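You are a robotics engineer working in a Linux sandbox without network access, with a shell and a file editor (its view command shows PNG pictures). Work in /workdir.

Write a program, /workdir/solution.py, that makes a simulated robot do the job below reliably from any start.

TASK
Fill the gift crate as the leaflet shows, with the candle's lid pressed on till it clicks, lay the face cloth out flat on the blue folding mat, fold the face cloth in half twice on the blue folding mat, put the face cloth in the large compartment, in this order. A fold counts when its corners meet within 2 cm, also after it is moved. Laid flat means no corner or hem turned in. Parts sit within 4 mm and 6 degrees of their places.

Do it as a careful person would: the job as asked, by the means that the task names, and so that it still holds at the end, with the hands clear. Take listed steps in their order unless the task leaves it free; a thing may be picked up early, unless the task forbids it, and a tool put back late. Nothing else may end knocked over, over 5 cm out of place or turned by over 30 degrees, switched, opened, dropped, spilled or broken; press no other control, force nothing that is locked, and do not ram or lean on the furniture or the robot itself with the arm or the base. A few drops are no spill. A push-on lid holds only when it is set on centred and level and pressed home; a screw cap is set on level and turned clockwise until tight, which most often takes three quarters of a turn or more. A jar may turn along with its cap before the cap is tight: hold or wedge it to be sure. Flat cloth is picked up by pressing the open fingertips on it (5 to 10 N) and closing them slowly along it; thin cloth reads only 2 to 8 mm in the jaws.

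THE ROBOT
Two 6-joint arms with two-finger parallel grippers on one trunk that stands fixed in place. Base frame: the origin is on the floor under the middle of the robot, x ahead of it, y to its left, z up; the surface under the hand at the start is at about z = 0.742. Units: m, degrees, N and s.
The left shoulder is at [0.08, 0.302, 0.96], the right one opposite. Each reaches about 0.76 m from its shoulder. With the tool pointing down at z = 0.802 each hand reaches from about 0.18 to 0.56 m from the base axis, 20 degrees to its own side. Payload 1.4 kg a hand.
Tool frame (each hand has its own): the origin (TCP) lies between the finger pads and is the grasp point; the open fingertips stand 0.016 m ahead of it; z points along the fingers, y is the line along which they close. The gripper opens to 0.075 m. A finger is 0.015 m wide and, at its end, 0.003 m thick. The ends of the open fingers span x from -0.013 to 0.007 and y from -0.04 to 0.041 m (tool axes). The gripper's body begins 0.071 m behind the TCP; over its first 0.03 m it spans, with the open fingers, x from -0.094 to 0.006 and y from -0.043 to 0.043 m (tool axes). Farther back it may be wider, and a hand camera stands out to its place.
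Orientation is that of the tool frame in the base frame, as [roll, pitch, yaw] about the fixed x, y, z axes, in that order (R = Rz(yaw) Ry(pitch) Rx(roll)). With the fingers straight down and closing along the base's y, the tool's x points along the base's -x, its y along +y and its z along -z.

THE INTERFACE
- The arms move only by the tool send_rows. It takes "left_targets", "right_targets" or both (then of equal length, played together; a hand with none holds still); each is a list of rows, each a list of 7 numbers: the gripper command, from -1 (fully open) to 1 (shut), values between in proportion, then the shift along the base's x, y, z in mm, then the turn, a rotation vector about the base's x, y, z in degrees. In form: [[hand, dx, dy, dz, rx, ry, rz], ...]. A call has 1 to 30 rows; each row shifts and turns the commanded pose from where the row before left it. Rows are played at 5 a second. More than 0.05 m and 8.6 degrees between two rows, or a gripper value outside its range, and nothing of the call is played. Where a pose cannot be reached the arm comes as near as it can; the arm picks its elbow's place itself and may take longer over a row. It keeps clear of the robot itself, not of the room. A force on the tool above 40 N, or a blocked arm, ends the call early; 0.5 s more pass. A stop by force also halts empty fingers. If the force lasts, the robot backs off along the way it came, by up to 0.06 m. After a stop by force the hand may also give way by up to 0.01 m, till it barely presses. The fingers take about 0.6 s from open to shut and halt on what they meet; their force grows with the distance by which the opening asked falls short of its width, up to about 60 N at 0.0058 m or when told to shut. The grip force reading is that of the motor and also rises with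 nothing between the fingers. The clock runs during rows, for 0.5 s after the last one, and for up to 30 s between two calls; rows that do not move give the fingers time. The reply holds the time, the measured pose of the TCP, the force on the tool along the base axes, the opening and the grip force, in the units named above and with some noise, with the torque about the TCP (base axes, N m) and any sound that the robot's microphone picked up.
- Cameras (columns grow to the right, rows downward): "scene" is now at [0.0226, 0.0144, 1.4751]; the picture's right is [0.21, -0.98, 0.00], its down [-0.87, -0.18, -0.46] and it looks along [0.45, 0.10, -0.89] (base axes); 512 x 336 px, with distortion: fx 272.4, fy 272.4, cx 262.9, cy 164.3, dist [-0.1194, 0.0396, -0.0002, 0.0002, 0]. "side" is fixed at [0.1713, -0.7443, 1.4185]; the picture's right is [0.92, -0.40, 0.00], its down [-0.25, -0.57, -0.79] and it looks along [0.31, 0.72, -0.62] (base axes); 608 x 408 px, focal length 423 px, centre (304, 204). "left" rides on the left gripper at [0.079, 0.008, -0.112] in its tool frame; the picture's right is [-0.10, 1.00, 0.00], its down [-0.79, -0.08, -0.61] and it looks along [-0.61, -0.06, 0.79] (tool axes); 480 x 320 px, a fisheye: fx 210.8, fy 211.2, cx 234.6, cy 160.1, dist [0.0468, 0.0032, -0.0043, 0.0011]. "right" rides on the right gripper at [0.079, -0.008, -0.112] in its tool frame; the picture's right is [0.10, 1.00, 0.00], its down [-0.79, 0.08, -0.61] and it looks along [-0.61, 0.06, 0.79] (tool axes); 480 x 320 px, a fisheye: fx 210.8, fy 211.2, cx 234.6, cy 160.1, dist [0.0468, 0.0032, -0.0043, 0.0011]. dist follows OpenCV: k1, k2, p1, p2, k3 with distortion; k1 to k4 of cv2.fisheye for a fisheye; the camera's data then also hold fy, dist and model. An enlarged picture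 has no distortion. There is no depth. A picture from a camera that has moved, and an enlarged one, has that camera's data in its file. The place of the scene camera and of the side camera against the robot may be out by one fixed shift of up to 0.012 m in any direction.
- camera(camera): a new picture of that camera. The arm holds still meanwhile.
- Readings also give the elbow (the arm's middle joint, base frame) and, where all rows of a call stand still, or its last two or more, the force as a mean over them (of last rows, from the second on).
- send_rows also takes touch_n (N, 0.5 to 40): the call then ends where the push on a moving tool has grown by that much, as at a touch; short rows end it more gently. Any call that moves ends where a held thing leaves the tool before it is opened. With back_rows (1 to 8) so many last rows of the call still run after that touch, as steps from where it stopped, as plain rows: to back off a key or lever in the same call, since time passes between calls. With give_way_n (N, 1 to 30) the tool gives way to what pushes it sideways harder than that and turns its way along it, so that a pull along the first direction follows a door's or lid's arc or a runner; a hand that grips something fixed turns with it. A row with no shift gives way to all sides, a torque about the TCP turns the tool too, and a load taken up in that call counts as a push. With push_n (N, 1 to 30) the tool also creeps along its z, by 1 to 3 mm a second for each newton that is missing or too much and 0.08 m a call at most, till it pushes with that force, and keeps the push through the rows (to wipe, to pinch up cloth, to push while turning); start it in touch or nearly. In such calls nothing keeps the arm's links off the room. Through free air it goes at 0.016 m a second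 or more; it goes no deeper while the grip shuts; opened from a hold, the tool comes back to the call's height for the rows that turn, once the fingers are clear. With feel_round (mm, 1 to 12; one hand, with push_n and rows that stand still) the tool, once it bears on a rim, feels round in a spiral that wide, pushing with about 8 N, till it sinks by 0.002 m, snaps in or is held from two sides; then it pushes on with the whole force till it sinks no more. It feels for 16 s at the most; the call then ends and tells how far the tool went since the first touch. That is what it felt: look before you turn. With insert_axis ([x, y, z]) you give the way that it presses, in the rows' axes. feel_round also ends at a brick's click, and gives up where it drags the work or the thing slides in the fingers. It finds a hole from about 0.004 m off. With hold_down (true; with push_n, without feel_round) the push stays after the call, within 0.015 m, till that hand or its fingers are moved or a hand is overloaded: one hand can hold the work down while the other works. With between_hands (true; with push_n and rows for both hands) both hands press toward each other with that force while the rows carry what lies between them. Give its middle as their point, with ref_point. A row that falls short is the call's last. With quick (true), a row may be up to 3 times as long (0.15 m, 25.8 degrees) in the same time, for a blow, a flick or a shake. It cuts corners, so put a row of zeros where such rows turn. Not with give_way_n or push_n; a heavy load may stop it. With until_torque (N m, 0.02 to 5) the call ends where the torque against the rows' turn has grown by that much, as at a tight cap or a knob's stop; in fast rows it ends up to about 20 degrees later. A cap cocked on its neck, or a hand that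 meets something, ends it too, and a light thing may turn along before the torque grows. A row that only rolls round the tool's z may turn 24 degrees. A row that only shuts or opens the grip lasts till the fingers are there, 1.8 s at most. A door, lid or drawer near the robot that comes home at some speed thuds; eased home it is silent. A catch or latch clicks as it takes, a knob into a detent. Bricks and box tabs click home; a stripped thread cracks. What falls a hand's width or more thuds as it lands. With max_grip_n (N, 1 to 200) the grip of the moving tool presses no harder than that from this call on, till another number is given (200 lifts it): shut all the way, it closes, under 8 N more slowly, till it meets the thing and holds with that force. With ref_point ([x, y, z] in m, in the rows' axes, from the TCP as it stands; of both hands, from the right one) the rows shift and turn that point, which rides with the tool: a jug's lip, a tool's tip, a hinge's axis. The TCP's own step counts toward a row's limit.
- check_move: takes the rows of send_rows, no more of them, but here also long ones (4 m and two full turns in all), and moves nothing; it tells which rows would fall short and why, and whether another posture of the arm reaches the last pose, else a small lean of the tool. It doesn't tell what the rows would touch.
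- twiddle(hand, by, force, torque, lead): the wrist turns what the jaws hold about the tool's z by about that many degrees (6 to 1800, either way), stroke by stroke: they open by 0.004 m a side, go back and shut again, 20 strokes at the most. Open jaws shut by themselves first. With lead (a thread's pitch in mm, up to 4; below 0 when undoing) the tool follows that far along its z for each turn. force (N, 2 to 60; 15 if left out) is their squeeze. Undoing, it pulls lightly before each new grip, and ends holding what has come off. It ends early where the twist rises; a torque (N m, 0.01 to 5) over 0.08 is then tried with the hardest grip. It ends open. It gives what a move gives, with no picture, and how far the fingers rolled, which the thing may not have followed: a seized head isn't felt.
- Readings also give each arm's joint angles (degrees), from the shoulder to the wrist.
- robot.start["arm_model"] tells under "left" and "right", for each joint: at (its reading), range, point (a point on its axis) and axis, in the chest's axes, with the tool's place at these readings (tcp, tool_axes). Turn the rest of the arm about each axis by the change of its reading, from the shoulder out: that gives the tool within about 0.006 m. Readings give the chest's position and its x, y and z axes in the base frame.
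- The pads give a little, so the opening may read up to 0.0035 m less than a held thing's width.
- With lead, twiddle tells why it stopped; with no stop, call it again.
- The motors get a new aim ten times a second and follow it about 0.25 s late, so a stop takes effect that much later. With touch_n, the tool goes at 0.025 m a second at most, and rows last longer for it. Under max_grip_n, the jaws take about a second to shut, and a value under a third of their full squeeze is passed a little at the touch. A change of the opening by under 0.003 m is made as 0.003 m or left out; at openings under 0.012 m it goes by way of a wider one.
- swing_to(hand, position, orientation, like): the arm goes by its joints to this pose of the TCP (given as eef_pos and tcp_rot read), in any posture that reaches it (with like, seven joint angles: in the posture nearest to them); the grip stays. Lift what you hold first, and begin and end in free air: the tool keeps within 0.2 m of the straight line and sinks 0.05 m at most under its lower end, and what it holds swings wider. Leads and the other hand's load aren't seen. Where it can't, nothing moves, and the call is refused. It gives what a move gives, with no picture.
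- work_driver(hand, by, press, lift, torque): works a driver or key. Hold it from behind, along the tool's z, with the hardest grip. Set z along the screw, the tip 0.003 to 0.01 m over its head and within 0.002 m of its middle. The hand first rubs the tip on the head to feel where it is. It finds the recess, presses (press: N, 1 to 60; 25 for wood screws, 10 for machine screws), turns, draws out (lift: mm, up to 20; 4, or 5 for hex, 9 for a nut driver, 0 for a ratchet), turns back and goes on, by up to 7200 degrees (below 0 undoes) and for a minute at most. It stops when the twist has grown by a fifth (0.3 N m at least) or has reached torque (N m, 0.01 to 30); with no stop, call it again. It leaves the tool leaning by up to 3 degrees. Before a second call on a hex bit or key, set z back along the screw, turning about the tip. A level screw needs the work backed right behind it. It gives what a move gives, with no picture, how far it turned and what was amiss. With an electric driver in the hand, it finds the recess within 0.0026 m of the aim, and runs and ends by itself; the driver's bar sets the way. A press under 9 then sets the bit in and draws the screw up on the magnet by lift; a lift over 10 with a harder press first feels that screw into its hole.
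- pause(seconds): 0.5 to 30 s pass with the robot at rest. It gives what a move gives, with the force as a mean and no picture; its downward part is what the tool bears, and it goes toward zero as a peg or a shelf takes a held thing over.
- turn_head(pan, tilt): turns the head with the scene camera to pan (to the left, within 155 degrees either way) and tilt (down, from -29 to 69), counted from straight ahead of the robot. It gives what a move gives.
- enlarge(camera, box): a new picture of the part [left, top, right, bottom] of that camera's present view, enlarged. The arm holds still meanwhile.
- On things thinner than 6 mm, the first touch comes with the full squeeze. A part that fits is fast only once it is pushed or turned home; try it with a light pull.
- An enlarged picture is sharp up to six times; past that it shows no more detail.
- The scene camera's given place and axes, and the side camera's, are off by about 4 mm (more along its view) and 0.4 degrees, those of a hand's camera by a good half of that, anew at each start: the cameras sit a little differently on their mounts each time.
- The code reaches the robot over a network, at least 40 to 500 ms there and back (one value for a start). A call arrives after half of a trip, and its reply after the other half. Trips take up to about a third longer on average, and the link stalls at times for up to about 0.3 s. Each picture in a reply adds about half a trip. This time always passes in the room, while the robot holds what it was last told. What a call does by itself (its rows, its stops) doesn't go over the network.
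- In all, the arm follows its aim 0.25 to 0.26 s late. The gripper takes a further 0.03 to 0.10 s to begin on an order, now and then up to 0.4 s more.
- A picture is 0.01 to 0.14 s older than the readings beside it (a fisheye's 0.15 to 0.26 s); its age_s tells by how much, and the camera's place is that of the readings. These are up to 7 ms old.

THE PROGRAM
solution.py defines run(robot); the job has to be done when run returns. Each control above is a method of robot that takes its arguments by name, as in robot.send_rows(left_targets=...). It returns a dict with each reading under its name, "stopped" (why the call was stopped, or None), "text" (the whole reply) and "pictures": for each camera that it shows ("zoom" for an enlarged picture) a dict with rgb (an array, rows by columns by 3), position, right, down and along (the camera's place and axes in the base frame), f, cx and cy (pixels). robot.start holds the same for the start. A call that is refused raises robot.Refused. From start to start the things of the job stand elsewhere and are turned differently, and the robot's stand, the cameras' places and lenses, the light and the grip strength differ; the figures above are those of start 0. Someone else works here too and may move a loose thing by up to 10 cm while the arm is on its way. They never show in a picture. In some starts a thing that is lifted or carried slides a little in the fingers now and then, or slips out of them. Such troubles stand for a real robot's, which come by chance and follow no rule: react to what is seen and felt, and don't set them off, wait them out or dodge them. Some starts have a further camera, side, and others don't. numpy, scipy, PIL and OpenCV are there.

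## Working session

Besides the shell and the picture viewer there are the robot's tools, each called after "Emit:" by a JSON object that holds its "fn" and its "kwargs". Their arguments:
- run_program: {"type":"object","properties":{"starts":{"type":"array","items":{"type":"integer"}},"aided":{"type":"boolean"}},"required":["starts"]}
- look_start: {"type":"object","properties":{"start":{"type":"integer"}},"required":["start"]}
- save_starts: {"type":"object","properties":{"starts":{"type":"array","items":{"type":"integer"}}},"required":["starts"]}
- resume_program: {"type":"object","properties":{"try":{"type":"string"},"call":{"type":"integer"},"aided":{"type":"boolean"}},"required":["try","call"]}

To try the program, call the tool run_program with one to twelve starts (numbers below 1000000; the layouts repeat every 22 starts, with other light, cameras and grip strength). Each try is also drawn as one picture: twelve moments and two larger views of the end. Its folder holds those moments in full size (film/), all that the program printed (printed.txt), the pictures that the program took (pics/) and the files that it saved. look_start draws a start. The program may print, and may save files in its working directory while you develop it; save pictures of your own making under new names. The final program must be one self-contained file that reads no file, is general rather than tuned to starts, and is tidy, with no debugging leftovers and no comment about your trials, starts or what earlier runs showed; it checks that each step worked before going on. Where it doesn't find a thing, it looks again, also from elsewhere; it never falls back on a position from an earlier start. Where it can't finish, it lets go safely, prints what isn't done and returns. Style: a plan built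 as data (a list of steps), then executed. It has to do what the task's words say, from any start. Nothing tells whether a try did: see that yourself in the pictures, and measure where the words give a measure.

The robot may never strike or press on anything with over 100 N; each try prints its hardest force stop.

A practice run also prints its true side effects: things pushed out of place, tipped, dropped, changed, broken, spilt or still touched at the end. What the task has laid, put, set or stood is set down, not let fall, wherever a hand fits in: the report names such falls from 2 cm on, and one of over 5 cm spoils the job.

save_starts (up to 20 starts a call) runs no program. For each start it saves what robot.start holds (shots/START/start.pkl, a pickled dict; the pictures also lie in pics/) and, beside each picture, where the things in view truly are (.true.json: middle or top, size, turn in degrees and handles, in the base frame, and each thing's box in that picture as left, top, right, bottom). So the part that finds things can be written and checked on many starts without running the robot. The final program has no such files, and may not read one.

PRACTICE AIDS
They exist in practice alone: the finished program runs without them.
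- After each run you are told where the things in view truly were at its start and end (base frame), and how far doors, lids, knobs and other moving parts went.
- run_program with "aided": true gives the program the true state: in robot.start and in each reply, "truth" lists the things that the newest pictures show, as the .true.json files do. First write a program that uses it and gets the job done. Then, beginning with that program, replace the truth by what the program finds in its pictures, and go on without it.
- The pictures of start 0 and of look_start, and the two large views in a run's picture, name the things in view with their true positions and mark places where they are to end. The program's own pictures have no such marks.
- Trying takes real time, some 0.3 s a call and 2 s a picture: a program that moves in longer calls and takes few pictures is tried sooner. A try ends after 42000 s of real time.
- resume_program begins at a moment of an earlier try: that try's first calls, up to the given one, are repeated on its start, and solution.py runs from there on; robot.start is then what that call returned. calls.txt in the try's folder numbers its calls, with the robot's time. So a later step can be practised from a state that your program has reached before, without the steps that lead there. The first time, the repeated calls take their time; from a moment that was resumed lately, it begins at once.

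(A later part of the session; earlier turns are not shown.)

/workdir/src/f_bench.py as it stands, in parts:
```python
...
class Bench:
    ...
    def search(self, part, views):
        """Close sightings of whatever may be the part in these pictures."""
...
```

Emit:
{"fn": "run_program", "kwargs": {"starts": [783,805,827,849,770,771,773,776,791,786,779,780], "aided": true}}

```text
start 783: the program ran to its end; ended at 334 s after 177 calls; force stops 0; side effects: none; picture: runs/054_start783/film.png
truly, at the start (base frame, m): crate divider middle [0.524, -0.565, 0.771], turned -5.0 degrees; cork insert middle [0.786, -0.465, 0.753], turned -167.0 degrees; shower gel bottle middle [0.522, 0.387, 0.781], turned -131.0 degrees; lotion bottle middle [0.713, 0.278, 0.781], turned 52.0 degrees; lip balm stick middle [0.703, 0.21, 0.774], turned 68.0 degrees; bath salts jar middle [0.656, 0.131, 0.771], turned -142.0 degrees; travel candle middle [0.592, 0.277, 0.762], turned -68.0 degrees; candle lid middle [0.719, -0.077, 0.746], turned -7.0 degrees; face cloth middle [0.48, 0.156, 0.761], its own corners [[0.507, 0.229, 0.747], [0.427, 0.169, 0.743], [0.452, 0.016, 0.745], [0.577, 0.206, 0.747]], 34% lying open; blue folding mat top [0.53, -0.085, 0.742], turned -90.0 degrees; large compartment top [0.495, -0.38, 0.745], turned -90.0 degrees; gift crate middle [0.53, -0.38, 0.763], turned -90.0 degrees
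truly, at the end (base frame, m): crate divider middle [0.56, -0.383, 0.772], turned 90.0 degrees; cork insert middle [0.6, -0.385, 0.759], turned -90.0 degrees; shower gel bottle middle [0.522, 0.387, 0.781], turned -131.0 degrees; lotion bottle middle [0.713, 0.278, 0.781], turned 52.0 degrees; lip balm stick middle [0.703, 0.21, 0.774], turned 68.0 degrees; bath salts jar middle [0.715, 0.16, 0.771], turned -140.0 degrees; travel candle middle [0.6, -0.454, 0.78], turned -133.0 degrees; candle lid middle [0.719, -0.077, 0.746], turned -7.0 degrees; face cloth middle [0.48, 0.156, 0.761], its own corners [[0.507, 0.229, 0.747], [0.427, 0.169, 0.743], [0.456, 0.018, 0.745], [0.577, 0.206, 0.747]], 34% lying open; blue folding mat top [0.53, -0.085, 0.742], turned -90.0 degrees; large compartment top [0.46, -0.383, 0.745], turned -90.0 degrees; gift crate middle [0.495, -0.384, 0.763], turned -90.0 degrees; divider holder middle [0.524, -0.565, 0.748], turned -5.0 degrees

start 805: the program ran to its end; ended at 367 s after 211 calls; force stops 0; side effects: none; picture: runs/054_start805/film.png
truly, at the start (base frame, m): crate divider middle [0.524, -0.565, 0.771], turned -5.0 degrees; cork insert middle [0.786, -0.465, 0.753], turned -167.0 degrees; shower gel bottle middle [0.522, 0.387, 0.781], turned -131.0 degrees; lotion bottle middle [0.713, 0.278, 0.781], turned 52.0 degrees; lip balm stick middle [0.703, 0.21, 0.774], turned 68.0 degrees; bath salts jar middle [0.656, 0.131, 0.771], turned -142.0 degrees; travel candle middle [0.592, 0.277, 0.762], turned -68.0 degrees; candle lid middle [0.719, -0.077, 0.746], turned -7.0 degrees; face cloth middle [0.48, 0.156, 0.761], its own corners [[0.507, 0.229, 0.747], [0.427, 0.169, 0.743],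 [0.452, 0.016, 0.745], [0.577, 0.206, 0.747]], 34% lying open; blue folding mat top [0.53, -0.085, 0.742], turned -90.0 degrees; large compartment top [0.495, -0.38, 0.745], turned -90.0 degrees; gift crate middle [0.53, -0.38, 0.763], turned -90.0 degrees
truly, at the end (base frame, m): crate divider middle [0.551, -0.384, 0.772], turned 89.0 degrees; cork insert middle [0.59, -0.384, 0.759], turned -91.0 degrees; shower gel bottle middle [0.522, 0.387, 0.781], turned -131.0 degrees; lotion bottle middle [0.713, 0.278, 0.781], turned 52.0 degrees; lip balm stick middle [0.703, 0.21, 0.774], turned 68.0 degrees; bath salts jar middle [0.656, 0.131, 0.771], turned -142.0 degrees; travel candle middle [0.59, -0.453, 0.78], turned 161.0 degrees; candle lid middle [0.719, -0.077, 0.746], turned -7.0 degrees; face cloth middle [0.48, 0.156, 0.761], its own corners [[0.507, 0.229, 0.747], [0.427, 0.169, 0.743], [0.455, 0.017, 0.745], [0.577, 0.206, 0.747]], 34% lying open; blue folding mat top [0.53, -0.085, 0.742], turned -90.0 degrees; large compartment top [0.451, -0.381, 0.745], turned -91.0 degrees; gift crate middle [0.486, -0.381, 0.763], turned -91.0 degrees; divider holder middle [0.524, -0.566, 0.748], turned -4.0 degrees

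start 827: the program ran to its end; ended at 665 s after 558 calls; force stops 0; side effects: none; picture: runs/054_start827/film.png
truly, at the start (base frame, m): crate divider middle [0.524, -0.565, 0.771], turned -5.0 degrees; cork insert middle [0.786, -0.465, 0.753], turned -167.0 degrees; shower gel bottle middle [0.522, 0.387, 0.781], turned -131.0 degrees; lotion bottle middle [0.713, 0.278, 0.781], turned 52.0 degrees; lip balm stick middle [0.703, 0.21, 0.774], turned 68.0 degrees; bath salts jar middle [0.656, 0.131, 0.771], turned -142.0 degrees; travel candle middle [0.592, 0.277, 0.762], turned -68.0 degrees; candle lid middle [0.719, -0.077, 0.746], turned -7.0 degrees; face cloth middle [0.48, 0.156, 0.761], its own corners [[0.507, 0.229, 0.747], [0.427, 0.169, 0.743], [0.452, 0.016, 0.745], [0.577, 0.206, 0.747]], 34% lying open; blue folding mat top [0.53, -0.085, 0.742], turned -90.0 degrees; large compartment top [0.495, -0.38, 0.745], turned -90.0 degrees; gift crate middle [0.53, -0.38, 0.763], turned -90.0 degrees
truly, at the end (base frame, m): crate divider middle [0.55, -0.397, 0.772], turned 86.0 degrees; cork insert middle [0.587, -0.399, 0.759], turned -94.0 degrees; shower gel bottle middle [0.522, 0.387, 0.781], turned -131.0 degrees; lotion bottle middle [0.713, 0.278, 0.781], turned 52.0 degrees; lip balm stick middle [0.703, 0.21, 0.774], turned 68.0 degrees; bath salts jar middle [0.656, 0.131, 0.771], turned -142.0 degrees; travel candle middle [0.575, -0.469, 0.786], turned -146.0 degrees; candle lid middle [0.719, -0.077, 0.746], turned -7.0 degrees; face cloth middle [0.48, 0.156, 0.761], its own corners [[0.507, 0.229, 0.747], [0.427, 0.169, 0.743], [0.455, 0.017, 0.745], [0.577, 0.206, 0.747]], 34% lying open; blue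 folding mat top [0.53, -0.085, 0.742], turned -90.0 degrees; large compartment top [0.45, -0.39, 0.745], turned -94.0 degrees; gift crate middle [0.485, -0.392, 0.763], turned -94.0 degrees; divider holder middle [0.524, -0.566, 0.748], turned -4.0 degrees; yellow ribbon spool middle [0.436, 0.845, 0.77], turned -90.0 degrees

start 849: the program ran to its end; ended at 423 s after 220 calls; force stops 0; side effects: none; picture: runs/054_start849/film.png
truly, at the start (base frame, m): crate divider middle [0.524, -0.565, 0.771], turned -5.0 degrees; cork insert middle [0.786, -0.465, 0.753], turned -167.0 degrees; shower gel bottle middle [0.522, 0.387, 0.781], turned -131.0 degrees; lotion bottle middle [0.713, 0.278, 0.781], turned 52.0 degrees; lip balm stick middle [0.703, 0.21, 0.774], turned 68.0 degrees; bath salts jar middle [0.656, 0.131, 0.771], turned -142.0 degrees; travel candle middle [0.592, 0.277, 0.762], turned -68.0 degrees; candle lid middle [0.719, -0.077, 0.746], turned -7.0 degrees; face cloth middle [0.48, 0.156, 0.761], its own corners [[0.507, 0.229, 0.747], [0.427, 0.169, 0.743], [0.452, 0.016, 0.745], [0.577, 0.206, 0.747]], 34% lying open; blue folding mat top [0.53, -0.085, 0.742], turned -90.0 degrees; large compartment top [0.495, -0.38, 0.745], turned -90.0 degrees; gift crate middle [0.53, -0.38, 0.763], turned -90.0 degrees
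truly, at the end (base frame, m): crate divider middle [0.56, -0.361, 0.772], turned 94.0 degrees; cork insert middle [0.6, -0.359, 0.759], turned -86.0 degrees; shower gel bottle middle [0.522, 0.387, 0.781], turned -131.0 degrees; lotion bottle middle [0.713, 0.278, 0.781], turned 52.0 degrees; lip balm stick middle [0.703, 0.21, 0.774], turned 68.0 degrees; bath salts jar middle [0.656, 0.131, 0.771], turned -142.0 degrees; travel candle middle [0.606, -0.428, 0.78], turned -127.0 degrees; candle lid middle [0.719, -0.077, 0.746], turned -7.0 degrees; face cloth middle [0.48, 0.156, 0.761], its own corners [[0.507, 0.229, 0.747], [0.427, 0.169, 0.743], [0.452, 0.017, 0.745], [0.577, 0.206, 0.747]], 34% lying open; blue folding mat top [0.53, -0.085, 0.742], turned -90.0 degrees; large compartment top [0.46, -0.369, 0.745], turned -86.0 degrees; gift crate middle [0.495, -0.367, 0.763], turned -86.0 degrees; divider holder middle [0.524, -0.565, 0.748], turned -4.0 degrees

start 770: the program ran to its end; ended at 685 s after 505 calls; force stops 0; side effects: none; picture: runs/054_start770/film.png
truly, at the start (base frame, m): crate divider middle [0.47, -0.42, 0.771], turned -6.0 degrees; cork insert middle [0.565, -0.241, 0.753], turned -93.0 degrees; shower gel bottle middle [0.505, 0.464, 0.781], turned 76.0 degrees; lotion bottle middle [0.594, 0.139, 0.781], turned 96.0 degrees; lip balm stick middle [0.532, 0.416, 0.774], turned -127.0 degrees; bath salts jar middle [0.447, 0.369, 0.771], turned -123.0 degrees; travel candle middle [0.525, 0.34, 0.762], turned -117.0 degrees; candle lid middle [0.573, 0.076, 0.746], turned -23.0 degrees; face cloth middle [0.268, 0.43, 0.761], its own corners [[0.309, 0.496, 0.746], [0.219, 0.451, 0.743],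 [0.213, 0.299, 0.743], [0.375, 0.462, 0.745]], 34% lying open; blue folding mat top [0.38, 0.065, 0.742], turned -90.0 degrees; large compartment top [0.345, -0.23, 0.745], turned -90.0 degrees; gift crate middle [0.38, -0.23, 0.763], turned -90.0 degrees
truly, at the end (base frame, m): crate divider middle [0.445, -0.232, 0.772], turned 90.0 degrees; cork insert middle [0.482, -0.232, 0.759], turned -91.0 degrees; shower gel bottle middle [0.505, 0.464, 0.781], turned 76.0 degrees; lotion bottle middle [0.594, 0.139, 0.781], turned 96.0 degrees; lip balm stick middle [0.532, 0.416, 0.774], turned -127.0 degrees; bath salts jar middle [0.447, 0.369, 0.771], turned -123.0 degrees; travel candle middle [0.475, -0.299, 0.786], turned 117.0 degrees; candle lid middle [0.573, 0.076, 0.746], turned -23.0 degrees; face cloth middle [0.268, 0.43, 0.761], its own corners [[0.309, 0.496, 0.746], [0.219, 0.451, 0.743], [0.213, 0.299, 0.743], [0.375, 0.462, 0.745]], 34% lying open; blue folding mat top [0.38, 0.065, 0.742], turned -90.0 degrees; large compartment top [0.345, -0.231, 0.745], turned -90.0 degrees; leaflet middle [0.735, -0.051, 0.873], turned -94.0 degrees; gift crate middle [0.38, -0.231, 0.763], turned -90.0 degrees; divider holder middle [0.47, -0.42, 0.748], turned -5.0 degrees

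start 771: the program ran to its end; ended at 291 s after 179 calls; force stops 0; side effects: none; picture: runs/054_start771/film.png
truly, at the start (base frame, m): crate divider middle [0.518, -0.563, 0.771], turned -19.0 degrees; cork insert middle [0.735, -0.475, 0.753], turned -21.0 degrees; shower gel bottle middle [0.674, 0.194, 0.781], turned 164.0 degrees; lotion bottle middle [0.609, 0.199, 0.781], turned 159.0 degrees; lip balm stick middle [0.59, 0.278, 0.774], turned 96.0 degrees; bath salts jar middle [0.764, 0.165, 0.771], turned 20.0 degrees; travel candle middle [0.686, -0.052, 0.762], turned -70.0 degrees; candle lid middle [0.553, 0.367, 0.746], turned -74.0 degrees; face cloth middle [0.386, 0.28, 0.762], its own corners [[0.428, 0.344, 0.748], [0.336, 0.302, 0.743], [0.338, 0.146, 0.743], [0.487, 0.314, 0.745]], 33% lying open; blue folding mat top [0.48, -0.085, 0.742], turned -90.0 degrees; large compartment top [0.445, -0.38, 0.745], turned -90.0 degrees; gift crate middle [0.48, -0.38, 0.763], turned -90.0 degrees
truly, at the end (base frame, m): crate divider middle [0.545, -0.38, 0.772], turned -90.0 degrees; cork insert middle [0.585, -0.38, 0.759], turned -89.0 degrees; shower gel bottle middle [0.674, 0.194, 0.781], turned 164.0 degrees; lotion bottle middle [0.609, 0.199, 0.781], turned 159.0 degrees; lip balm stick middle [0.59, 0.278, 0.774], turned 96.0 degrees; bath salts jar middle [0.764, 0.165, 0.771], turned 20.0 degrees; travel candle middle [0.586, -0.449, 0.781], turned -60.0 degrees; candle lid middle [0.553, 0.367, 0.746], turned -74.0 degrees; face cloth middle [0.386, 0.28, 0.762], its own corners [[0.428, 0.344, 0.748], [0.336, 0.302, 0.743], [0.338, 0.146, 0.743], [0.487, 0.314, 0.745]], 33% lying open; blue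 folding mat top [0.48, -0.085, 0.742], turned -90.0 degrees; large compartment top [0.445, -0.38, 0.745], turned -90.0 degrees; gift crate middle [0.48, -0.38, 0.763], turned -90.0 degrees; divider holder middle [0.518, -0.563, 0.748], turned -19.0 degrees; purple ribbon spool middle [0.438, 0.845, 0.77], turned -90.0 degrees

start 773: the program ran to its end; ended at 277 s after 155 calls; force stops 0; side effects: none; picture: runs/054_start773/film.png
truly, at the start (base frame, m): crate divider middle [0.36, -0.335, 0.771], turned 7.0 degrees; cork insert middle [0.632, -0.236, 0.753], turned -86.0 degrees; shower gel bottle middle [0.53, 0.546, 0.781], turned -115.0 degrees; lotion bottle middle [0.652, 0.186, 0.781], turned -167.0 degrees; lip balm stick middle [0.662, 0.047, 0.774], turned 157.0 degrees; bath salts jar middle [0.465, 0.551, 0.771], turned 179.0 degrees; travel candle middle [0.49, 0.371, 0.762], turned -37.0 degrees; candle lid middle [0.644, 0.48, 0.746], turned -135.0 degrees; face cloth middle [0.331, 0.354, 0.763], its own corners [[0.355, 0.427, 0.743], [0.283, 0.362, 0.743], [0.308, 0.214, 0.745], [0.428, 0.409, 0.745]], 33% lying open; blue folding mat top [0.43, 0.115, 0.742], turned -90.0 degrees; large compartment top [0.395, -0.18, 0.745], turned -90.0 degrees; divider holder middle [0.36, -0.335, 0.748], turned 7.0 degrees; gift crate middle [0.43, -0.18, 0.763], turned -90.0 degrees
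truly, at the end (base frame, m): crate divider middle [0.496, -0.181, 0.772], turned 90.0 degrees; cork insert middle [0.535, -0.181, 0.759], turned -90.0 degrees; shower gel bottle middle [0.53, 0.546, 0.781], turned -115.0 degrees; lotion bottle middle [0.652, 0.186, 0.781], turned -167.0 degrees; lip balm stick middle [0.662, 0.047, 0.774], turned 157.0 degrees; bath salts jar middle [0.465, 0.551, 0.771], turned 179.0 degrees; travel candle middle [0.536, -0.25, 0.78], turned 50.0 degrees; candle lid middle [0.644, 0.48, 0.746], turned -135.0 degrees; face cloth middle [0.331, 0.354, 0.763], its own corners [[0.355, 0.427, 0.743], [0.283, 0.362, 0.743], [0.308, 0.214, 0.745], [0.428, 0.409, 0.745]], 33% lying open; blue folding mat top [0.43, 0.115, 0.742], turned -90.0 degrees; large compartment top [0.396, -0.18, 0.745], turned -90.0 degrees; divider holder middle [0.36, -0.337, 0.748], turned 8.0 degrees; gift crate middle [0.431, -0.18, 0.763], turned -90.0 degrees

start 776: the program ran to its end; ended at 352 s after 188 calls; force stops 0; side effects: none; picture: runs/054_start776/film.png
truly, at the start (base frame, m): crate divider middle [0.491, -0.414, 0.771], turned -17.0 degrees; cork insert middle [0.766, -0.209, 0.753], turned -171.0 degrees; shower gel bottle middle [0.643, 0.303, 0.781], turned -177.0 degrees; lotion bottle middle [0.716, 0.438, 0.781], turned -16.0 degrees; lip balm stick middle [0.533, 0.373, 0.774], turned -174.0 degrees; bath salts jar middle [0.697, 0.184, 0.771], turned -45.0 degrees; travel candle middle [0.556, 0.29, 0.762], turned -104.0 degrees; candle lid middle [0.702, 0.284, 0.746], turned -54.0 degrees; face cloth middle [0.365, 0.35, 0.763], its own corners [[0.411, 0.401, 0.743], [0.32, 0.369, 0.743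], [0.309, 0.222, 0.743], [0.469, 0.378, 0.744]], 31% lying open; blue folding mat top [0.48, 0.065, 0.742], turned -90.0 degrees; large compartment top [0.445, -0.23, 0.745], turned -90.0 degrees; gift crate middle [0.48, -0.23, 0.763], turned -90.0 degrees
truly, at the end (base frame, m): crate divider middle [0.546, -0.231, 0.772], turned 90.0 degrees; cork insert middle [0.584, -0.232, 0.759], turned -91.0 degrees; shower gel bottle middle [0.643, 0.303, 0.781], turned -177.0 degrees; lotion bottle middle [0.716, 0.438, 0.781], turned -16.0 degrees; lip balm stick middle [0.533, 0.373, 0.774], turned -174.0 degrees; bath salts jar middle [0.697, 0.184, 0.771], turned -45.0 degrees; travel candle middle [0.583, -0.3, 0.782], turned 167.0 degrees; candle lid middle [0.702, 0.284, 0.746], turned -54.0 degrees; face cloth middle [0.365, 0.35, 0.763], its own corners [[0.411, 0.401, 0.743], [0.32, 0.369, 0.743], [0.309, 0.222, 0.743], [0.469, 0.378, 0.744]], 31% lying open; blue folding mat top [0.48, 0.065, 0.742], turned -90.0 degrees; large compartment top [0.445, -0.231, 0.745], turned -90.0 degrees; divider holder middle [0.491, -0.414, 0.748], turned -17.0 degrees; gift crate middle [0.48, -0.231, 0.763], turned -90.0 degrees

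start 791: the program ran to its end; ended at 189 s after 116 calls; force stops 0; side effects: none; picture: runs/054_start791/film.png
truly, at the start (base frame, m): crate divider middle [0.474, -0.491, 0.771], turned -22.0 degrees; cork insert middle [0.755, -0.397, 0.753], turned -78.0 degrees; shower gel bottle middle [0.549, 0.341, 0.781], turned 152.0 degrees; lotion bottle middle [0.511, 0.183, 0.781], turned 102.0 degrees; lip balm stick middle [0.535, 0.277, 0.774], turned 120.0 degrees; bath salts jar middle [0.662, -0.02, 0.772], turned 156.0 degrees; travel candle middle [0.612, 0.417, 0.762], turned -137.0 degrees; candle lid middle [0.625, 0.207, 0.746], turned -61.0 degrees; face cloth middle [0.368, 0.223, 0.762], its own corners [[0.378, 0.301, 0.748], [0.313, 0.224, 0.743], [0.368, 0.081, 0.745], [0.445, 0.296, 0.744]], 33% lying open; blue folding mat top [0.48, -0.035, 0.742], turned -90.0 degrees; large compartment top [0.445, -0.33, 0.745], turned -90.0 degrees; gift crate middle [0.48, -0.33, 0.763], turned -90.0 degrees
truly, at the end (base frame, m): crate divider middle [0.545, -0.329, 0.772], turned -90.0 degrees; cork insert middle [0.585, -0.331, 0.759], turned -90.0 degrees; shower gel bottle middle [0.549, 0.341, 0.781], turned 152.0 degrees; lotion bottle middle [0.511, 0.183, 0.781], turned 102.0 degrees; lip balm stick middle [0.535, 0.277, 0.774], turned 120.0 degrees; bath salts jar middle [0.662, -0.02, 0.772], turned 156.0 degrees; travel candle middle [0.586, -0.399, 0.78], turned 82.0 degrees; candle lid middle [0.625, 0.207, 0.746], turned -61.0 degrees; face cloth middle [0.368, 0.223, 0.762], its own corners [[0.378, 0.301, 0.749], [0.313, 0.224, 0.743], [0.368, 0.081, 0.745], [0.445, 0.296, 0.744]], 33% lying open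; blue folding mat top [0.48, -0.035, 0.742], turned -90.0 degrees; large compartment top [0.445, -0.33, 0.745], turned -90.0 degrees; divider holder middle [0.474, -0.491, 0.748], turned -22.0 degrees; gift crate middle [0.48, -0.33, 0.763], turned -90.0 degrees; yellow ribbon spool middle [0.386, 0.895, 0.77], turned -90.0 degrees

start 786: the program ran to its end; ended at 701 s after 554 calls; force stops 0; side effects: bath candle is still touched; picture: runs/054_start786/film.png
truly, at the start (base frame, m): crate divider middle [0.441, -0.536, 0.771], turned 16.0 degrees; cork insert middle [0.72, -0.48, 0.753], turned 91.0 degrees; shower gel bottle middle [0.628, 0.219, 0.781], turned 54.0 degrees; lotion bottle middle [0.685, 0.044, 0.781], turned 51.0 degrees; lip balm stick middle [0.568, 0.139, 0.774], turned 83.0 degrees; bath salts jar middle [0.55, 0.219, 0.771], turned 166.0 degrees; travel candle middle [0.668, 0.104, 0.762], turned -144.0 degrees; candle lid middle [0.722, 0.223, 0.746], turned 1.0 degrees; face cloth middle [0.352, 0.164, 0.761], its own corners [[0.389, 0.231, 0.747], [0.3, 0.182, 0.743], [0.311, 0.024, 0.744], [0.451, 0.208, 0.744]], 33% lying open; blue folding mat top [0.48, -0.085, 0.742], turned -90.0 degrees; large compartment top [0.445, -0.38, 0.745], turned -90.0 degrees; gift crate middle [0.48, -0.38, 0.763], turned -90.0 degrees
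truly, at the end (base frame, m): crate divider middle [0.539, -0.379, 0.772], turned -74.0 degrees; cork insert middle [0.579, -0.384, 0.78], turned -72.0 degrees; shower gel bottle middle [0.628, 0.219, 0.781], turned 54.0 degrees; lotion bottle middle [0.685, 0.044, 0.781], turned 51.0 degrees; lip balm stick middle [0.568, 0.139, 0.774], turned 83.0 degrees; bath salts jar middle [0.55, 0.219, 0.771], turned 166.0 degrees; travel candle middle [0.603, -0.433, 0.851], turned 134.0 degrees; candle lid middle [0.722, 0.223, 0.746], turned 1.0 degrees; face cloth middle [0.352, 0.164, 0.761], its own corners [[0.389, 0.231, 0.747], [0.3, 0.182, 0.743], [0.311, 0.024, 0.744], [0.451, 0.208, 0.744]], 34% lying open; blue folding mat top [0.48, -0.085, 0.742], turned -90.0 degrees; large compartment top [0.443, -0.407, 0.745], turned -74.0 degrees; gift crate middle [0.477, -0.398, 0.763], turned -74.0 degrees; divider holder middle [0.442, -0.54, 0.748], turned 16.0 degrees; leaflet middle [0.82, -0.093, 0.873], turned -89.0 degrees; yellow ribbon spool middle [0.386, 0.845, 0.77], turned -90.0 degrees; purple ribbon spool middle [0.438, 0.845, 0.77], turned -90.0 degrees

start 779: the program ran to its end; ended at 277 s after 199 calls; force stops 0; side effects: none; picture: runs/054_start779/film.png
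truly, at the start (base frame, m): crate divider middle [0.441, -0.428, 0.771], turned 5.0 degrees; cork insert middle [0.747, -0.381, 0.753], turned -156.0 degrees; shower gel bottle middle [0.566, 0.204, 0.781], turned -168.0 degrees; lotion bottle middle [0.656, 0.24, 0.781], turned 2.0 degrees; lip balm stick middle [0.513, 0.265, 0.774], turned 69.0 degrees; bath salts jar middle [0.589, 0.319, 0.771], turned -40.0 degrees; travel candle middle [0.424, 0.47, 0.762], turned 136.0 degrees; candle lid middle [0.688, 0.123, 0.746], turned -75.0 degrees; face cloth middle [0.386, 0.272, 0.761], its own corners [[0.414, 0.344, 0.748], [0.332, 0.286, 0.743], [0.359, 0.132, 0.745], [0.481, 0.324, 0.745]], 34% lying open; blue folding mat top [0.48, 0.015, 0.742], turned -90.0 degrees; large compartment top [0.445, -0.28, 0.745], turned -90.0 degrees; gift crate middle [0.48, -0.28, 0.763], turned -90.0 degrees
truly, at the end (base frame, m): crate divider middle [0.546, -0.281, 0.772], turned 90.0 degrees; cork insert middle [0.585, -0.281, 0.759], turned -90.0 degrees; shower gel bottle middle [0.566, 0.204, 0.781], turned -168.0 degrees; lotion bottle middle [0.656, 0.24, 0.781], turned 2.0 degrees; lip balm stick middle [0.513, 0.265, 0.774], turned 69.0 degrees; bath salts jar middle [0.589, 0.319, 0.771], turned -40.0 degrees; travel candle middle [0.586, -0.35, 0.78], turned 47.0 degrees; candle lid middle [0.688, 0.123, 0.746], turned -75.0 degrees; face cloth middle [0.386, 0.272, 0.761], its own corners [[0.414, 0.344, 0.748], [0.332, 0.286, 0.743], [0.359, 0.132, 0.745], [0.481, 0.324, 0.745]], 34% lying open; blue folding mat top [0.48, 0.015, 0.742], turned -90.0 degrees; large compartment top [0.445, -0.28, 0.745], turned -90.0 degrees; divider holder middle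 [0.441, -0.429, 0.748], turned 5.0 degrees; gift crate middle [0.48, -0.28, 0.763], turned -90.0 degrees

start 780: the program ran to its end; ended at 242 s after 141 calls; force stops 0; side effects: none; picture: runs/054_start780/film.png
truly, at the start (base frame, m): crate divider middle [0.47, -0.513, 0.771], turned -11.0 degrees; cork insert middle [0.757, -0.342, 0.753], turned -124.0 degrees; shower gel bottle middle [0.688, 0.084, 0.781], turned -81.0 degrees; lotion bottle middle [0.603, 0.291, 0.781], turned 101.0 degrees; lip balm stick middle [0.694, -0.013, 0.774], turned 128.0 degrees; bath salts jar middle [0.577, 0.389, 0.771], turned 108.0 degrees; travel candle middle [0.544, 0.177, 0.762], turned -53.0 degrees; candle lid middle [0.662, 0.281, 0.746], turned 7.0 degrees; face cloth middle [0.364, 0.276, 0.763], its own corners [[0.399, 0.346, 0.743], [0.321, 0.289, 0.743], [0.329, 0.142, 0.743], [0.469, 0.309, 0.745]], 32% lying open; blue folding mat top [0.48, -0.035, 0.742], turned -90.0 degrees; large compartment top [0.445, -0.33, 0.745], turned -90.0 degrees; gift crate middle [0.48, -0.33, 0.763], turned -90.0 degrees
truly, at the end (base frame, m): crate divider middle [0.545, -0.329, 0.772], turned -90.0 degrees; cork insert middle [0.585, -0.33, 0.759], turned -90.0 degrees; shower gel bottle middle [0.688, 0.084, 0.781], turned -81.0 degrees; lotion bottle middle [0.603, 0.291, 0.781], turned 101.0 degrees; lip balm stick middle [0.694, -0.013, 0.774], turned 128.0 degrees; bath salts jar middle [0.577, 0.389, 0.771], turned 108.0 degrees; travel candle middle [0.586, -0.399, 0.78], turned -83.0 degrees; candle lid middle [0.662, 0.281, 0.746], turned 7.0 degrees; face cloth middle [0.364, 0.276, 0.763], its own corners [[0.399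, 0.346, 0.743], [0.321, 0.289, 0.743], [0.329, 0.142, 0.743], [0.469, 0.309, 0.745]], 32% lying open; blue folding mat top [0.48, -0.035, 0.742], turned -90.0 degrees; large compartment top [0.445, -0.33, 0.745], turned -90.0 degrees; divider holder middle [0.47, -0.514, 0.748], turned -10.0 degrees; gift crate middle [0.48, -0.329, 0.763], turned -90.0 degrees; yellow ribbon spool middle [0.386, 0.895, 0.77], turned -90.0 degrees
```

```bash
cd /workdir && cat > dev/wstory.py <<'EOF'
import glob,re,sys
for f in sorted(glob.glob('/workdir/runs/%s_start*/log.txt'%sys.argv[1])):
    run=f.split('/')[-2]; on=False; seq=[]; last=None; bq=0
    for l in open(f):
        l=l.rstrip()
        if 'PACK candle' in l: on=True
        if not on: continue
        n=l[1:].split()[0]
        m=re.search(r'track candle q (\S+) .*lean ([\d.]+)/(\d+)',l)
        if m:
            if last is None or last[0]!=n: last=[n,0,0,0]; seq.append(last)
            if float(m.group(1))>=last[1]: last[1:]=float(m.group(1)),float(m.group(2)),int(m.group(3))
            continue
        for k in('FORCED','LOOSEN','PRESS','SEAT','SET_DOWN','LET_GO','PICK','PRINT','HOME','SLIDE','QUIT'):
            if k in l: seq.append('#%s %s'%(n,l.split('] ',1)[1].strip()[:75] if k in('FORCED','PRINT','PICK') else k))
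    out=[];prev=None
    for s in seq:
        if isinstance(s,list):
            t='%d/%d(q%.2f)'%(s[2],s[3],s[1]); key=(round(s[2]/4),s[3])
            if key!=prev: out.append(t)
            prev=key
        else: out.append(s); prev=None
    i=next((i for i,o in enumerate(out) if 'FORCED' in o),0)
    print(run,int(run[9:])%22,' | '.join(out[i:])[:int(sys.argv[2]) if len(sys.argv)>2 else 1500]); print()
EOF
python3 dev/wstory.py 054 1700
```

```text
054_start770 0 #81 FORCED B | 17/17(q0.82) | 17/18(q0.82) | 18/19(q0.81) | #88 LET_GO | 46/51(q0.57) | #94 PRINT candle: the candle is not seen in its place | 46/51(q0.60) | 84/51(q0.62) | 87/51(q0.37) | #134 PRINT candle: the candle is no longer where it was | 84/51(q0.54) | 47/51(q0.63) | 86/51(q0.53) | 85/51(q0.47) | #176 PRINT candle: the candle is no longer where it was | 86/51(q0.55) | 34/51(q0.55) | 87/51(q0.55) | #218 PRINT candle: the candle is no longer where it was | 86/51(q0.53) | 35/51(q0.55) | 86/51(q0.53) | #260 PRINT candle: the candle is no longer where it was | 86/51(q0.48) | 46/51(q0.62) | 92/51(q0.54) | 86/51(q0.38) | 85/51(q0.44) | #302 PRINT candle: the candle is no longer where it was | 84/51(q0.47) | 36/51(q0.55) | 95/51(q0.48) | #341 PRINT candle: the candle is not to be seen | 86/51(q0.52) | 46/51(q0.61) | 92/51(q0.56) | 87/51(q0.42) | #381 PRINT candle: the candle is no longer where it was | 85/51(q0.44) | 47/51(q0.57) | 86/51(q0.54) | #423 PRINT candle: the candle is no longer where it was | 86/51(q0.53) | 35/51(q0.56) | 86/51(q0.41) | #464 PRINT candle: the candle is no longer where it was | 86/51(q0.54) | 34/51(q0.54) | 86/51(q0.41) | #505 PRINT candle: the candle is no longer where it was | #505 QUIT

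054_start771 1 #103 FORCED A | 17/18(q0.87) | 18/19(q0.90) | #110 LET_GO | 20/19(q0.90) | #116 PRESS | 20/19(q0.84) | 29/29(q0.87) | #126 PICK candle right hd -30 tilt 25 -> hd 40 tilt 55 tip [ 6.5  0.  28. ] w 0. | 28/29(q0.91) | #130 SET_DOWN | 17/8(q0.46) | #133 LET_GO | #135 PICK candle right hd 40 tilt 41 -> hd -10 tilt 40 tip [ 3.6  0.  24. ] w 0. | 0/0(q0.80) | #139 FORCED A | 17/18(q0.84) | 18/19(q0.79) | #146 LET_GO | 42/42(q0.91) | #152 PICK candle right hd 0 tilt 37 -> hd 80 tilt -5 tip [-4.9  0.  28. ] w 0.03 | 42/42(q0.76) | #156 SET_DOWN | 0/1(q0.87) | #159 LET_GO | #161 PICK candle right hd 40 tilt 40 -> hd -9 tilt 40 tip [ 3.6  0.  24. ] w 0.0 | 0/0(q0.84) | #165 SEAT | 17/18(q0.84) | 0/1(q0.76) | #173 LET_GO | 1/1(q0.92) | #179 HOME | #179 PRINT All steps are done.

054_start773 3 #87 FORCED C | 17/18(q0.80) | 18/19(q0.85) | #94 LET_GO | 33/33(q0.91) | #100 PICK candle right hd -90 tilt 2 -> hd -1 tilt 35 tip [ 2.7  0.  38. ] w 0.0 | 32/33(q0.88) | #104 FORCED A | 17/18(q0.87) | 18/18(q0.88) | 17/18(q0.91) | #111 LET_GO | 20/19(q0.93) | #117 PRESS | 20/19(q0.85) | 22/24(q0.73) | #127 PICK candle right hd 0 tilt 13 -> hd 40 tilt 35 tip [ 2.7  0.  28. ] w 0.03 | 24/24(q0.87) | #131 SEAT | 17/17(q0.83) | 18/19(q0.83) | 0/1(q0.70) | 1/2(q0.74) | 18/19(q0.82) | 1/1(q0.69) | #149 LET_GO | 1/1(q0.93) | #155 HOME | #155 PRINT All steps are done.

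054_start776 6 #108 FORCED D | 17/18(q0.89) | 18/19(q0.92) | #115 LET_GO | 44/45(q0.76) | #121 PICK candle right hd -0 tilt 21 -> hd 60 tilt 65 tip [ 6.5  0.  38. ] w 0.0 | 45/45(q0.86) | #125 SET_DOWN | 2/3(q0.83) | #128 LET_GO | #130 PICK candle right hd 50 tilt 40 -> hd 0 tilt 40 tip [ 3.6  0.  28. ] w 0.03 | 0/0(q0.80) | #134 FORCED A | 17/18(q0.89) | 18/19(q0.91) | #141 LET_GO | 21/20(q0.87) | #147 PRESS | 20/20(q0.84) | 25/25(q0.92) | #157 PICK candle right hd -9 tilt 25 -> hd 50 tilt 50 tip [ 5.5  0.  38. ] w 0.0 | 25/25(q0.90) | #161 SET_DOWN | 2/4(q0.80) | #164 LET_GO | #166 PICK candle right hd 50 tilt 40 -> hd -2 tilt 40 tip [ 3.6  0.  28. ] w 0.0 | 0/0(q0.82) | #170 SEAT | 17/18(q0.92) | 18/19(q0.87) | 0/1(q0.83) | #182 LET_GO | 0/1(q0.94) | #188 HOME | #188 PRINT All steps are done.

054_start779 9 #120 FORCED D | 16/17(q0.86) | 18/19(q0.88) | #127 LET_GO | 34/34(q0.89) | #133 PICK candle right hd -8 tilt 21 -> hd 40 tilt 55 tip [ 6.5  0.  38. ] w 0.0 | 33/34(q0.86) | #137 SET_DOWN | 2/3(q0.84) | #140 LET_GO | #142 PICK candle right hd 40 tilt 35 -> hd 0 tilt 35 tip [ 2.7  0.  28. ] w 0.03 | 0/0(q0.78) | #146 FORCED B | 16/17(q0.88) | 17/18(q0.85) | 18/19(q0.86) | #153 LET_GO | 31/31(q0.82) | #159 PICK candle right hd -9 tilt 66 -> hd -0 tilt 35 tip [ 2.7  0.  38. ] w 0.0 | 30/31(q0.79) | #163 SEAT | 17/17(q0.89) | 18/19(q0.91) | 17/17(q0.90) | 9/10(q0.85) | 12/14(q0.81) | 14/15(q0.73) | 18/20(q0.80) | 1/2(q0.77) | 0/1(q0.76) | #183 LET_GO | 1/1(q0.91) | #189 PRESS | 1/1(q0.81) | 1/0(q0.94) | #199 HOME | #199 PRINT All steps are done.

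054_start780 10 #93 FORCED B | 17/18(q0.87) | 18/19(q0.88) | #100 LET_GO | 28/28(q0.82) | #106 PICK candle right hd -8 tilt 68 -> hd -9 tilt 40 tip [ 3.6  0.  38. ] w 0.0 | 27/28(q0.81) | #110 FORCED C | 17/17(q0.90) | 18/18(q0.91) | 18/18(q0.93) | #117 LET_GO | 29/29(q0.93) | #123 PICK candle right hd -81 tilt 11 -> hd -9 tilt 40 tip [ 3.6  0.  28. ] w 0. | 28/29(q0.86) | #127 SEAT | 19/20(q0.82) | 18/19(q0.82) | 0/2(q0.77) | #135 LET_GO | 2/2(q0.94) | #141 HOME | #141 PRINT All steps are done.

054_start783 13 #117 FORCED A | 17/18(q0.86) | 18/19(q0.85) | #124 LET_GO | 20/20(q0.88) | #130 PRESS | 20/20(q0.87) | 24/24(q0.91) | #140 PICK candle right hd -32 tilt 31 -> hd 30 tilt 55 tip [ 6.5  0.  28. ] w 0. | 23/24(q0.85) | #144 SET_DOWN | 2/4(q0.72) | #147 LET_GO | #149 PICK candle right hd 30 tilt 45 -> hd -11 tilt 45 tip [ 4.6  0.  24. ] w 0. | 0/0(q0.80) | #153 SEAT | 17/18(q0.85) | 18/19(q0.84) | 0/1(q0.72) | 0/0(q0.66) | #161 LET_GO | 0/0(q0.93) | #167 PRESS | 0/0(q0.85) | 2/1(q0.93) | #177 HOME | #177 PRINT All steps are done.

054_start786 16 #107 FORCED A | 17/18(q0.87) | 18/19(q0.85) | #114 LET_GO | 20/19(q0.88) | #120 PRESS | 20/19(q0.85) | 24/23(q0.88) | #130 PICK candle right hd -9 tilt 26 -> hd 40 tilt 50 tip [ 5.5  0.  28. ] w 0.0 | 23/23(q0.90) | #134 SET_DOWN | 0/1(q0.76) | #137 LET_GO | #139 PICK candle right hd 40 tilt 40 -> hd -10 tilt 40 tip [ 3.6  0.  24. ] w 0. | 0/0(q0.81) | #143 FORCED B | 17/18(q0.84) | 18/19(q0.85) | #150 LET_GO | 3/3(q0.90) | #156 PICK candle right hd -30 tilt 37 -> hd -10 tilt 40 tip [ 3.6  0.  24. ] w 0 | 2/3(q0.91) | #160 SEAT | 16/17(q0.70) | #162 PRINT candle: the insert is no longer where it was | #164 SET_DOWN | #165 PRINT candle: a hand was stopped on its way: stopped in row 8 (right hand): | #167 SET_DOWN | 8/18(q0.32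) | #170 LET_GO | 3/0(q0.13) | 157/0(q0.33) | #217 PRINT candle: the candle is not to be seen | 3/0(q0.09) | 0/0(q0.29) | 71/0(q0.53) | 91/0(q0.56) | #255 SLIDE | #262 PICK candle right hd 90 tilt 51 -> hd -60 tilt -40 tip [-6.5  0.  24. ] w 0 | 91/0(q0.17) | #265 PRINT candle: the candle is no longer where it was | 91/0(q0.51) | 8/0(q0.34) | 90/0(q0.81) | #305 PICK candle right hd 90 tilt 51 -> hd -50 tilt -40 tip [-6.5  0.  24. ] w 0 | 91/0(q0.16) | #308 PRINT candle: the candle is no longer where it was | 91/0(q0.51) | 7/0(q0.33) | 0/0(q0.85) | 91/0(q0.54) | #344 PICK candle right hd 30 tilt 40 -> hd -14 tilt 40 tip [ 3.6  0.  24. ] w 0. | 0/0(q0.86) | #348 SEAT | 16/16(q0.86) | #350 PRINT candle: the insert is no longer where it was | #352 SET_DOWN | 0/1(q0.84) | #355 LET_GO | 0/0(q0.75) | 9/0(q0.32) | 0/0(q0.78) | 91/0(q0.46) | #395 PICK candle right hd -50 tilt 40 -> hd -14 tilt 40 tip [ 3.6  0.  28. ] w 0 | 0/0(q0.76) | #399 SEAT | 19/20(q0.85) 

054_start791 21 #93 FORCED E | 16/17(q0.90) | 18/19(q0.88) | #100 LET_GO | 3/3(q0.94) | #106 PRESS | 3/3(q0.83) | 1/0(q0.93) | #116 HOME | #116 PRINT All steps are done.

054_start805 13 #118 FORCED B | 17/18(q0.85) | 18/19(q0.88) | #125 LET_GO | 3/3(q0.92) | #131 PICK candle right hd -12 tilt 41 -> hd -11 tilt 45 tip [ 4.6  0.  28. ] w 0 | 3/3(q0.91) | #135 FORCED A | 17/18(q0.88) | 18/19(q0.86) | #142 LET_GO | 20/20(q0.88) | #148 PRESS | 20/20(q0.86) | 35/51(q0.49) | #158 PRINT candle: the candle is not seen in its place | 51/51(q0.86) | #165 PICK candle right hd 24 tilt 29 -> hd 150 tilt -10 tip [ 6.5  0.  24. ] w 0 | 49/51(q0.85) | #169 SET_DOWN | 84/92(q0.75) | #172 LET_GO | #174 PICK candle left hd -30 tilt 50 -> hd -150 tilt -40 tip [-6.5  0.  24. ] w  | 90/90(q0.77) | #178 SET_DOWN | 0/0(q0.68) | #181 LET_GO | #183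 PICK candle right hd 30 tilt 46 -> hd -12 tilt 45 tip [ 4.6  0.  28. ] w 0. | 0/0(q0.86) | #187 SEAT | 18/19(q0.85) | 0/1(q0.70) | 0/0(q0.67) | #195 LET_GO | 1/0(q0.90) | #201 PRESS | 0/0(q0.83) | #211 HOME | #211 PRINT All steps are done.

054_start827 13 #182 FORCED E | 17/18(q0.89) | 18/19(q0.87) | #189 LET_GO | 44/46(q0.57) | #195 PRINT candle: the candle is not seen in its place | 44/46(q0.60) | #231 PRINT candle: the candle is not to be seen | 44/46(q0.60) | 90/46(q0.53) | #268 PRINT candle: the candle is not to be seen | 44/46(q0.59) | 84/46(q0.50) | 107/46(q0.64) | 80/46(q0.28) | 82/46(q0.56) | #310 PRINT candle: the candle is no longer where it was | 84/46(q0.45) | 44/46(q0.60) | 91/46(q0.54) | 82/46(q0.29) | #353 PRINT candle: the candle is no longer where it was | 84/46(q0.54) | 44/46(q0.60) | 84/46(q0.75) | 102/46(q0.42) | #396 PRINT candle: the candle is no longer where it was | 97/46(q0.50) | 44/46(q0.59) | 86/46(q0.50) | #435 PRINT candle: the candle is not to be seen | 97/46(q0.50) | 44/46(q0.56) | 85/46(q0.53) | 80/46(q0.28) | 82/46(q0.51) | #476 PRINT candle: the candle is no longer where it was | 84/46(q0.51) | 44/46(q0.57) | 94/46(q0.54) | 81/46(q0.31) | 82/46(q0.52) | #519 PRINT candle: the candle is no longer where it was | 84/46(q0.48) | 44/46(q0.57) | 65/46(q0.43) | #558 PRINT candle: the candle is not to be seen | #558 QUIT

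054_start849 13 #117 FORCED C | 17/18(q0.90) | 18/19(q0.89) | #124 LET_GO | 30/30(q0.88) | #130 PICK candle right hd -81 tilt 35 -> hd 30 tilt 65 tip [ 6.5  0.  38. ] w 0. | 29/30(q0.87) | #135 SET_DOWN | 25/25(q0.65) | #138 LET_GO | #140 PICK candle right hd 30 tilt 45 -> hd -20 tilt 45 tip [ 4.6  0.  28. ] w 0. | 0/0(q0.82) | #144 FORCED A | 16/18(q0.90) | 25/28(q0.88) | #151 LET_GO | 36/55(q0.29) | #157 PRINT candle: the candle is not seen in its place | 36/55(q0.30) | 49/55(q0.77) | 93/55(q0.73) | #171 PICK candle right hd -13 tilt 31 -> hd 150 tilt -10 tip [ 6.5  0.  38. ] w  | 52/55(q0.78) | #175 SET_DOWN | 74/93(q0.57) | #179 LET_GO | #181 PICK candle left hd -30 tilt 50 -> hd -150 tilt -40 tip [-6.5  0.  24. ] w  | 90/90(q0.75) | #185 SET_DOWN | 0/1(q0.64) | #188 LET_GO | #190 PICK candle right hd 30 tilt 45 -> hd -16 tilt 45 tip [ 4.6  0.  28. ] w 0. | 0/0(q0.83) | #194 SEAT | 17/18(q0.90) | 18/19(q0.90) | 1/2(q0.84) | 0/0(q0.77) | #204 LET_GO | 1/0(q0.91) | #210 PRESS | 1/0(q0.82) | #220 HOME | #220 PRINT All steps are done.
```

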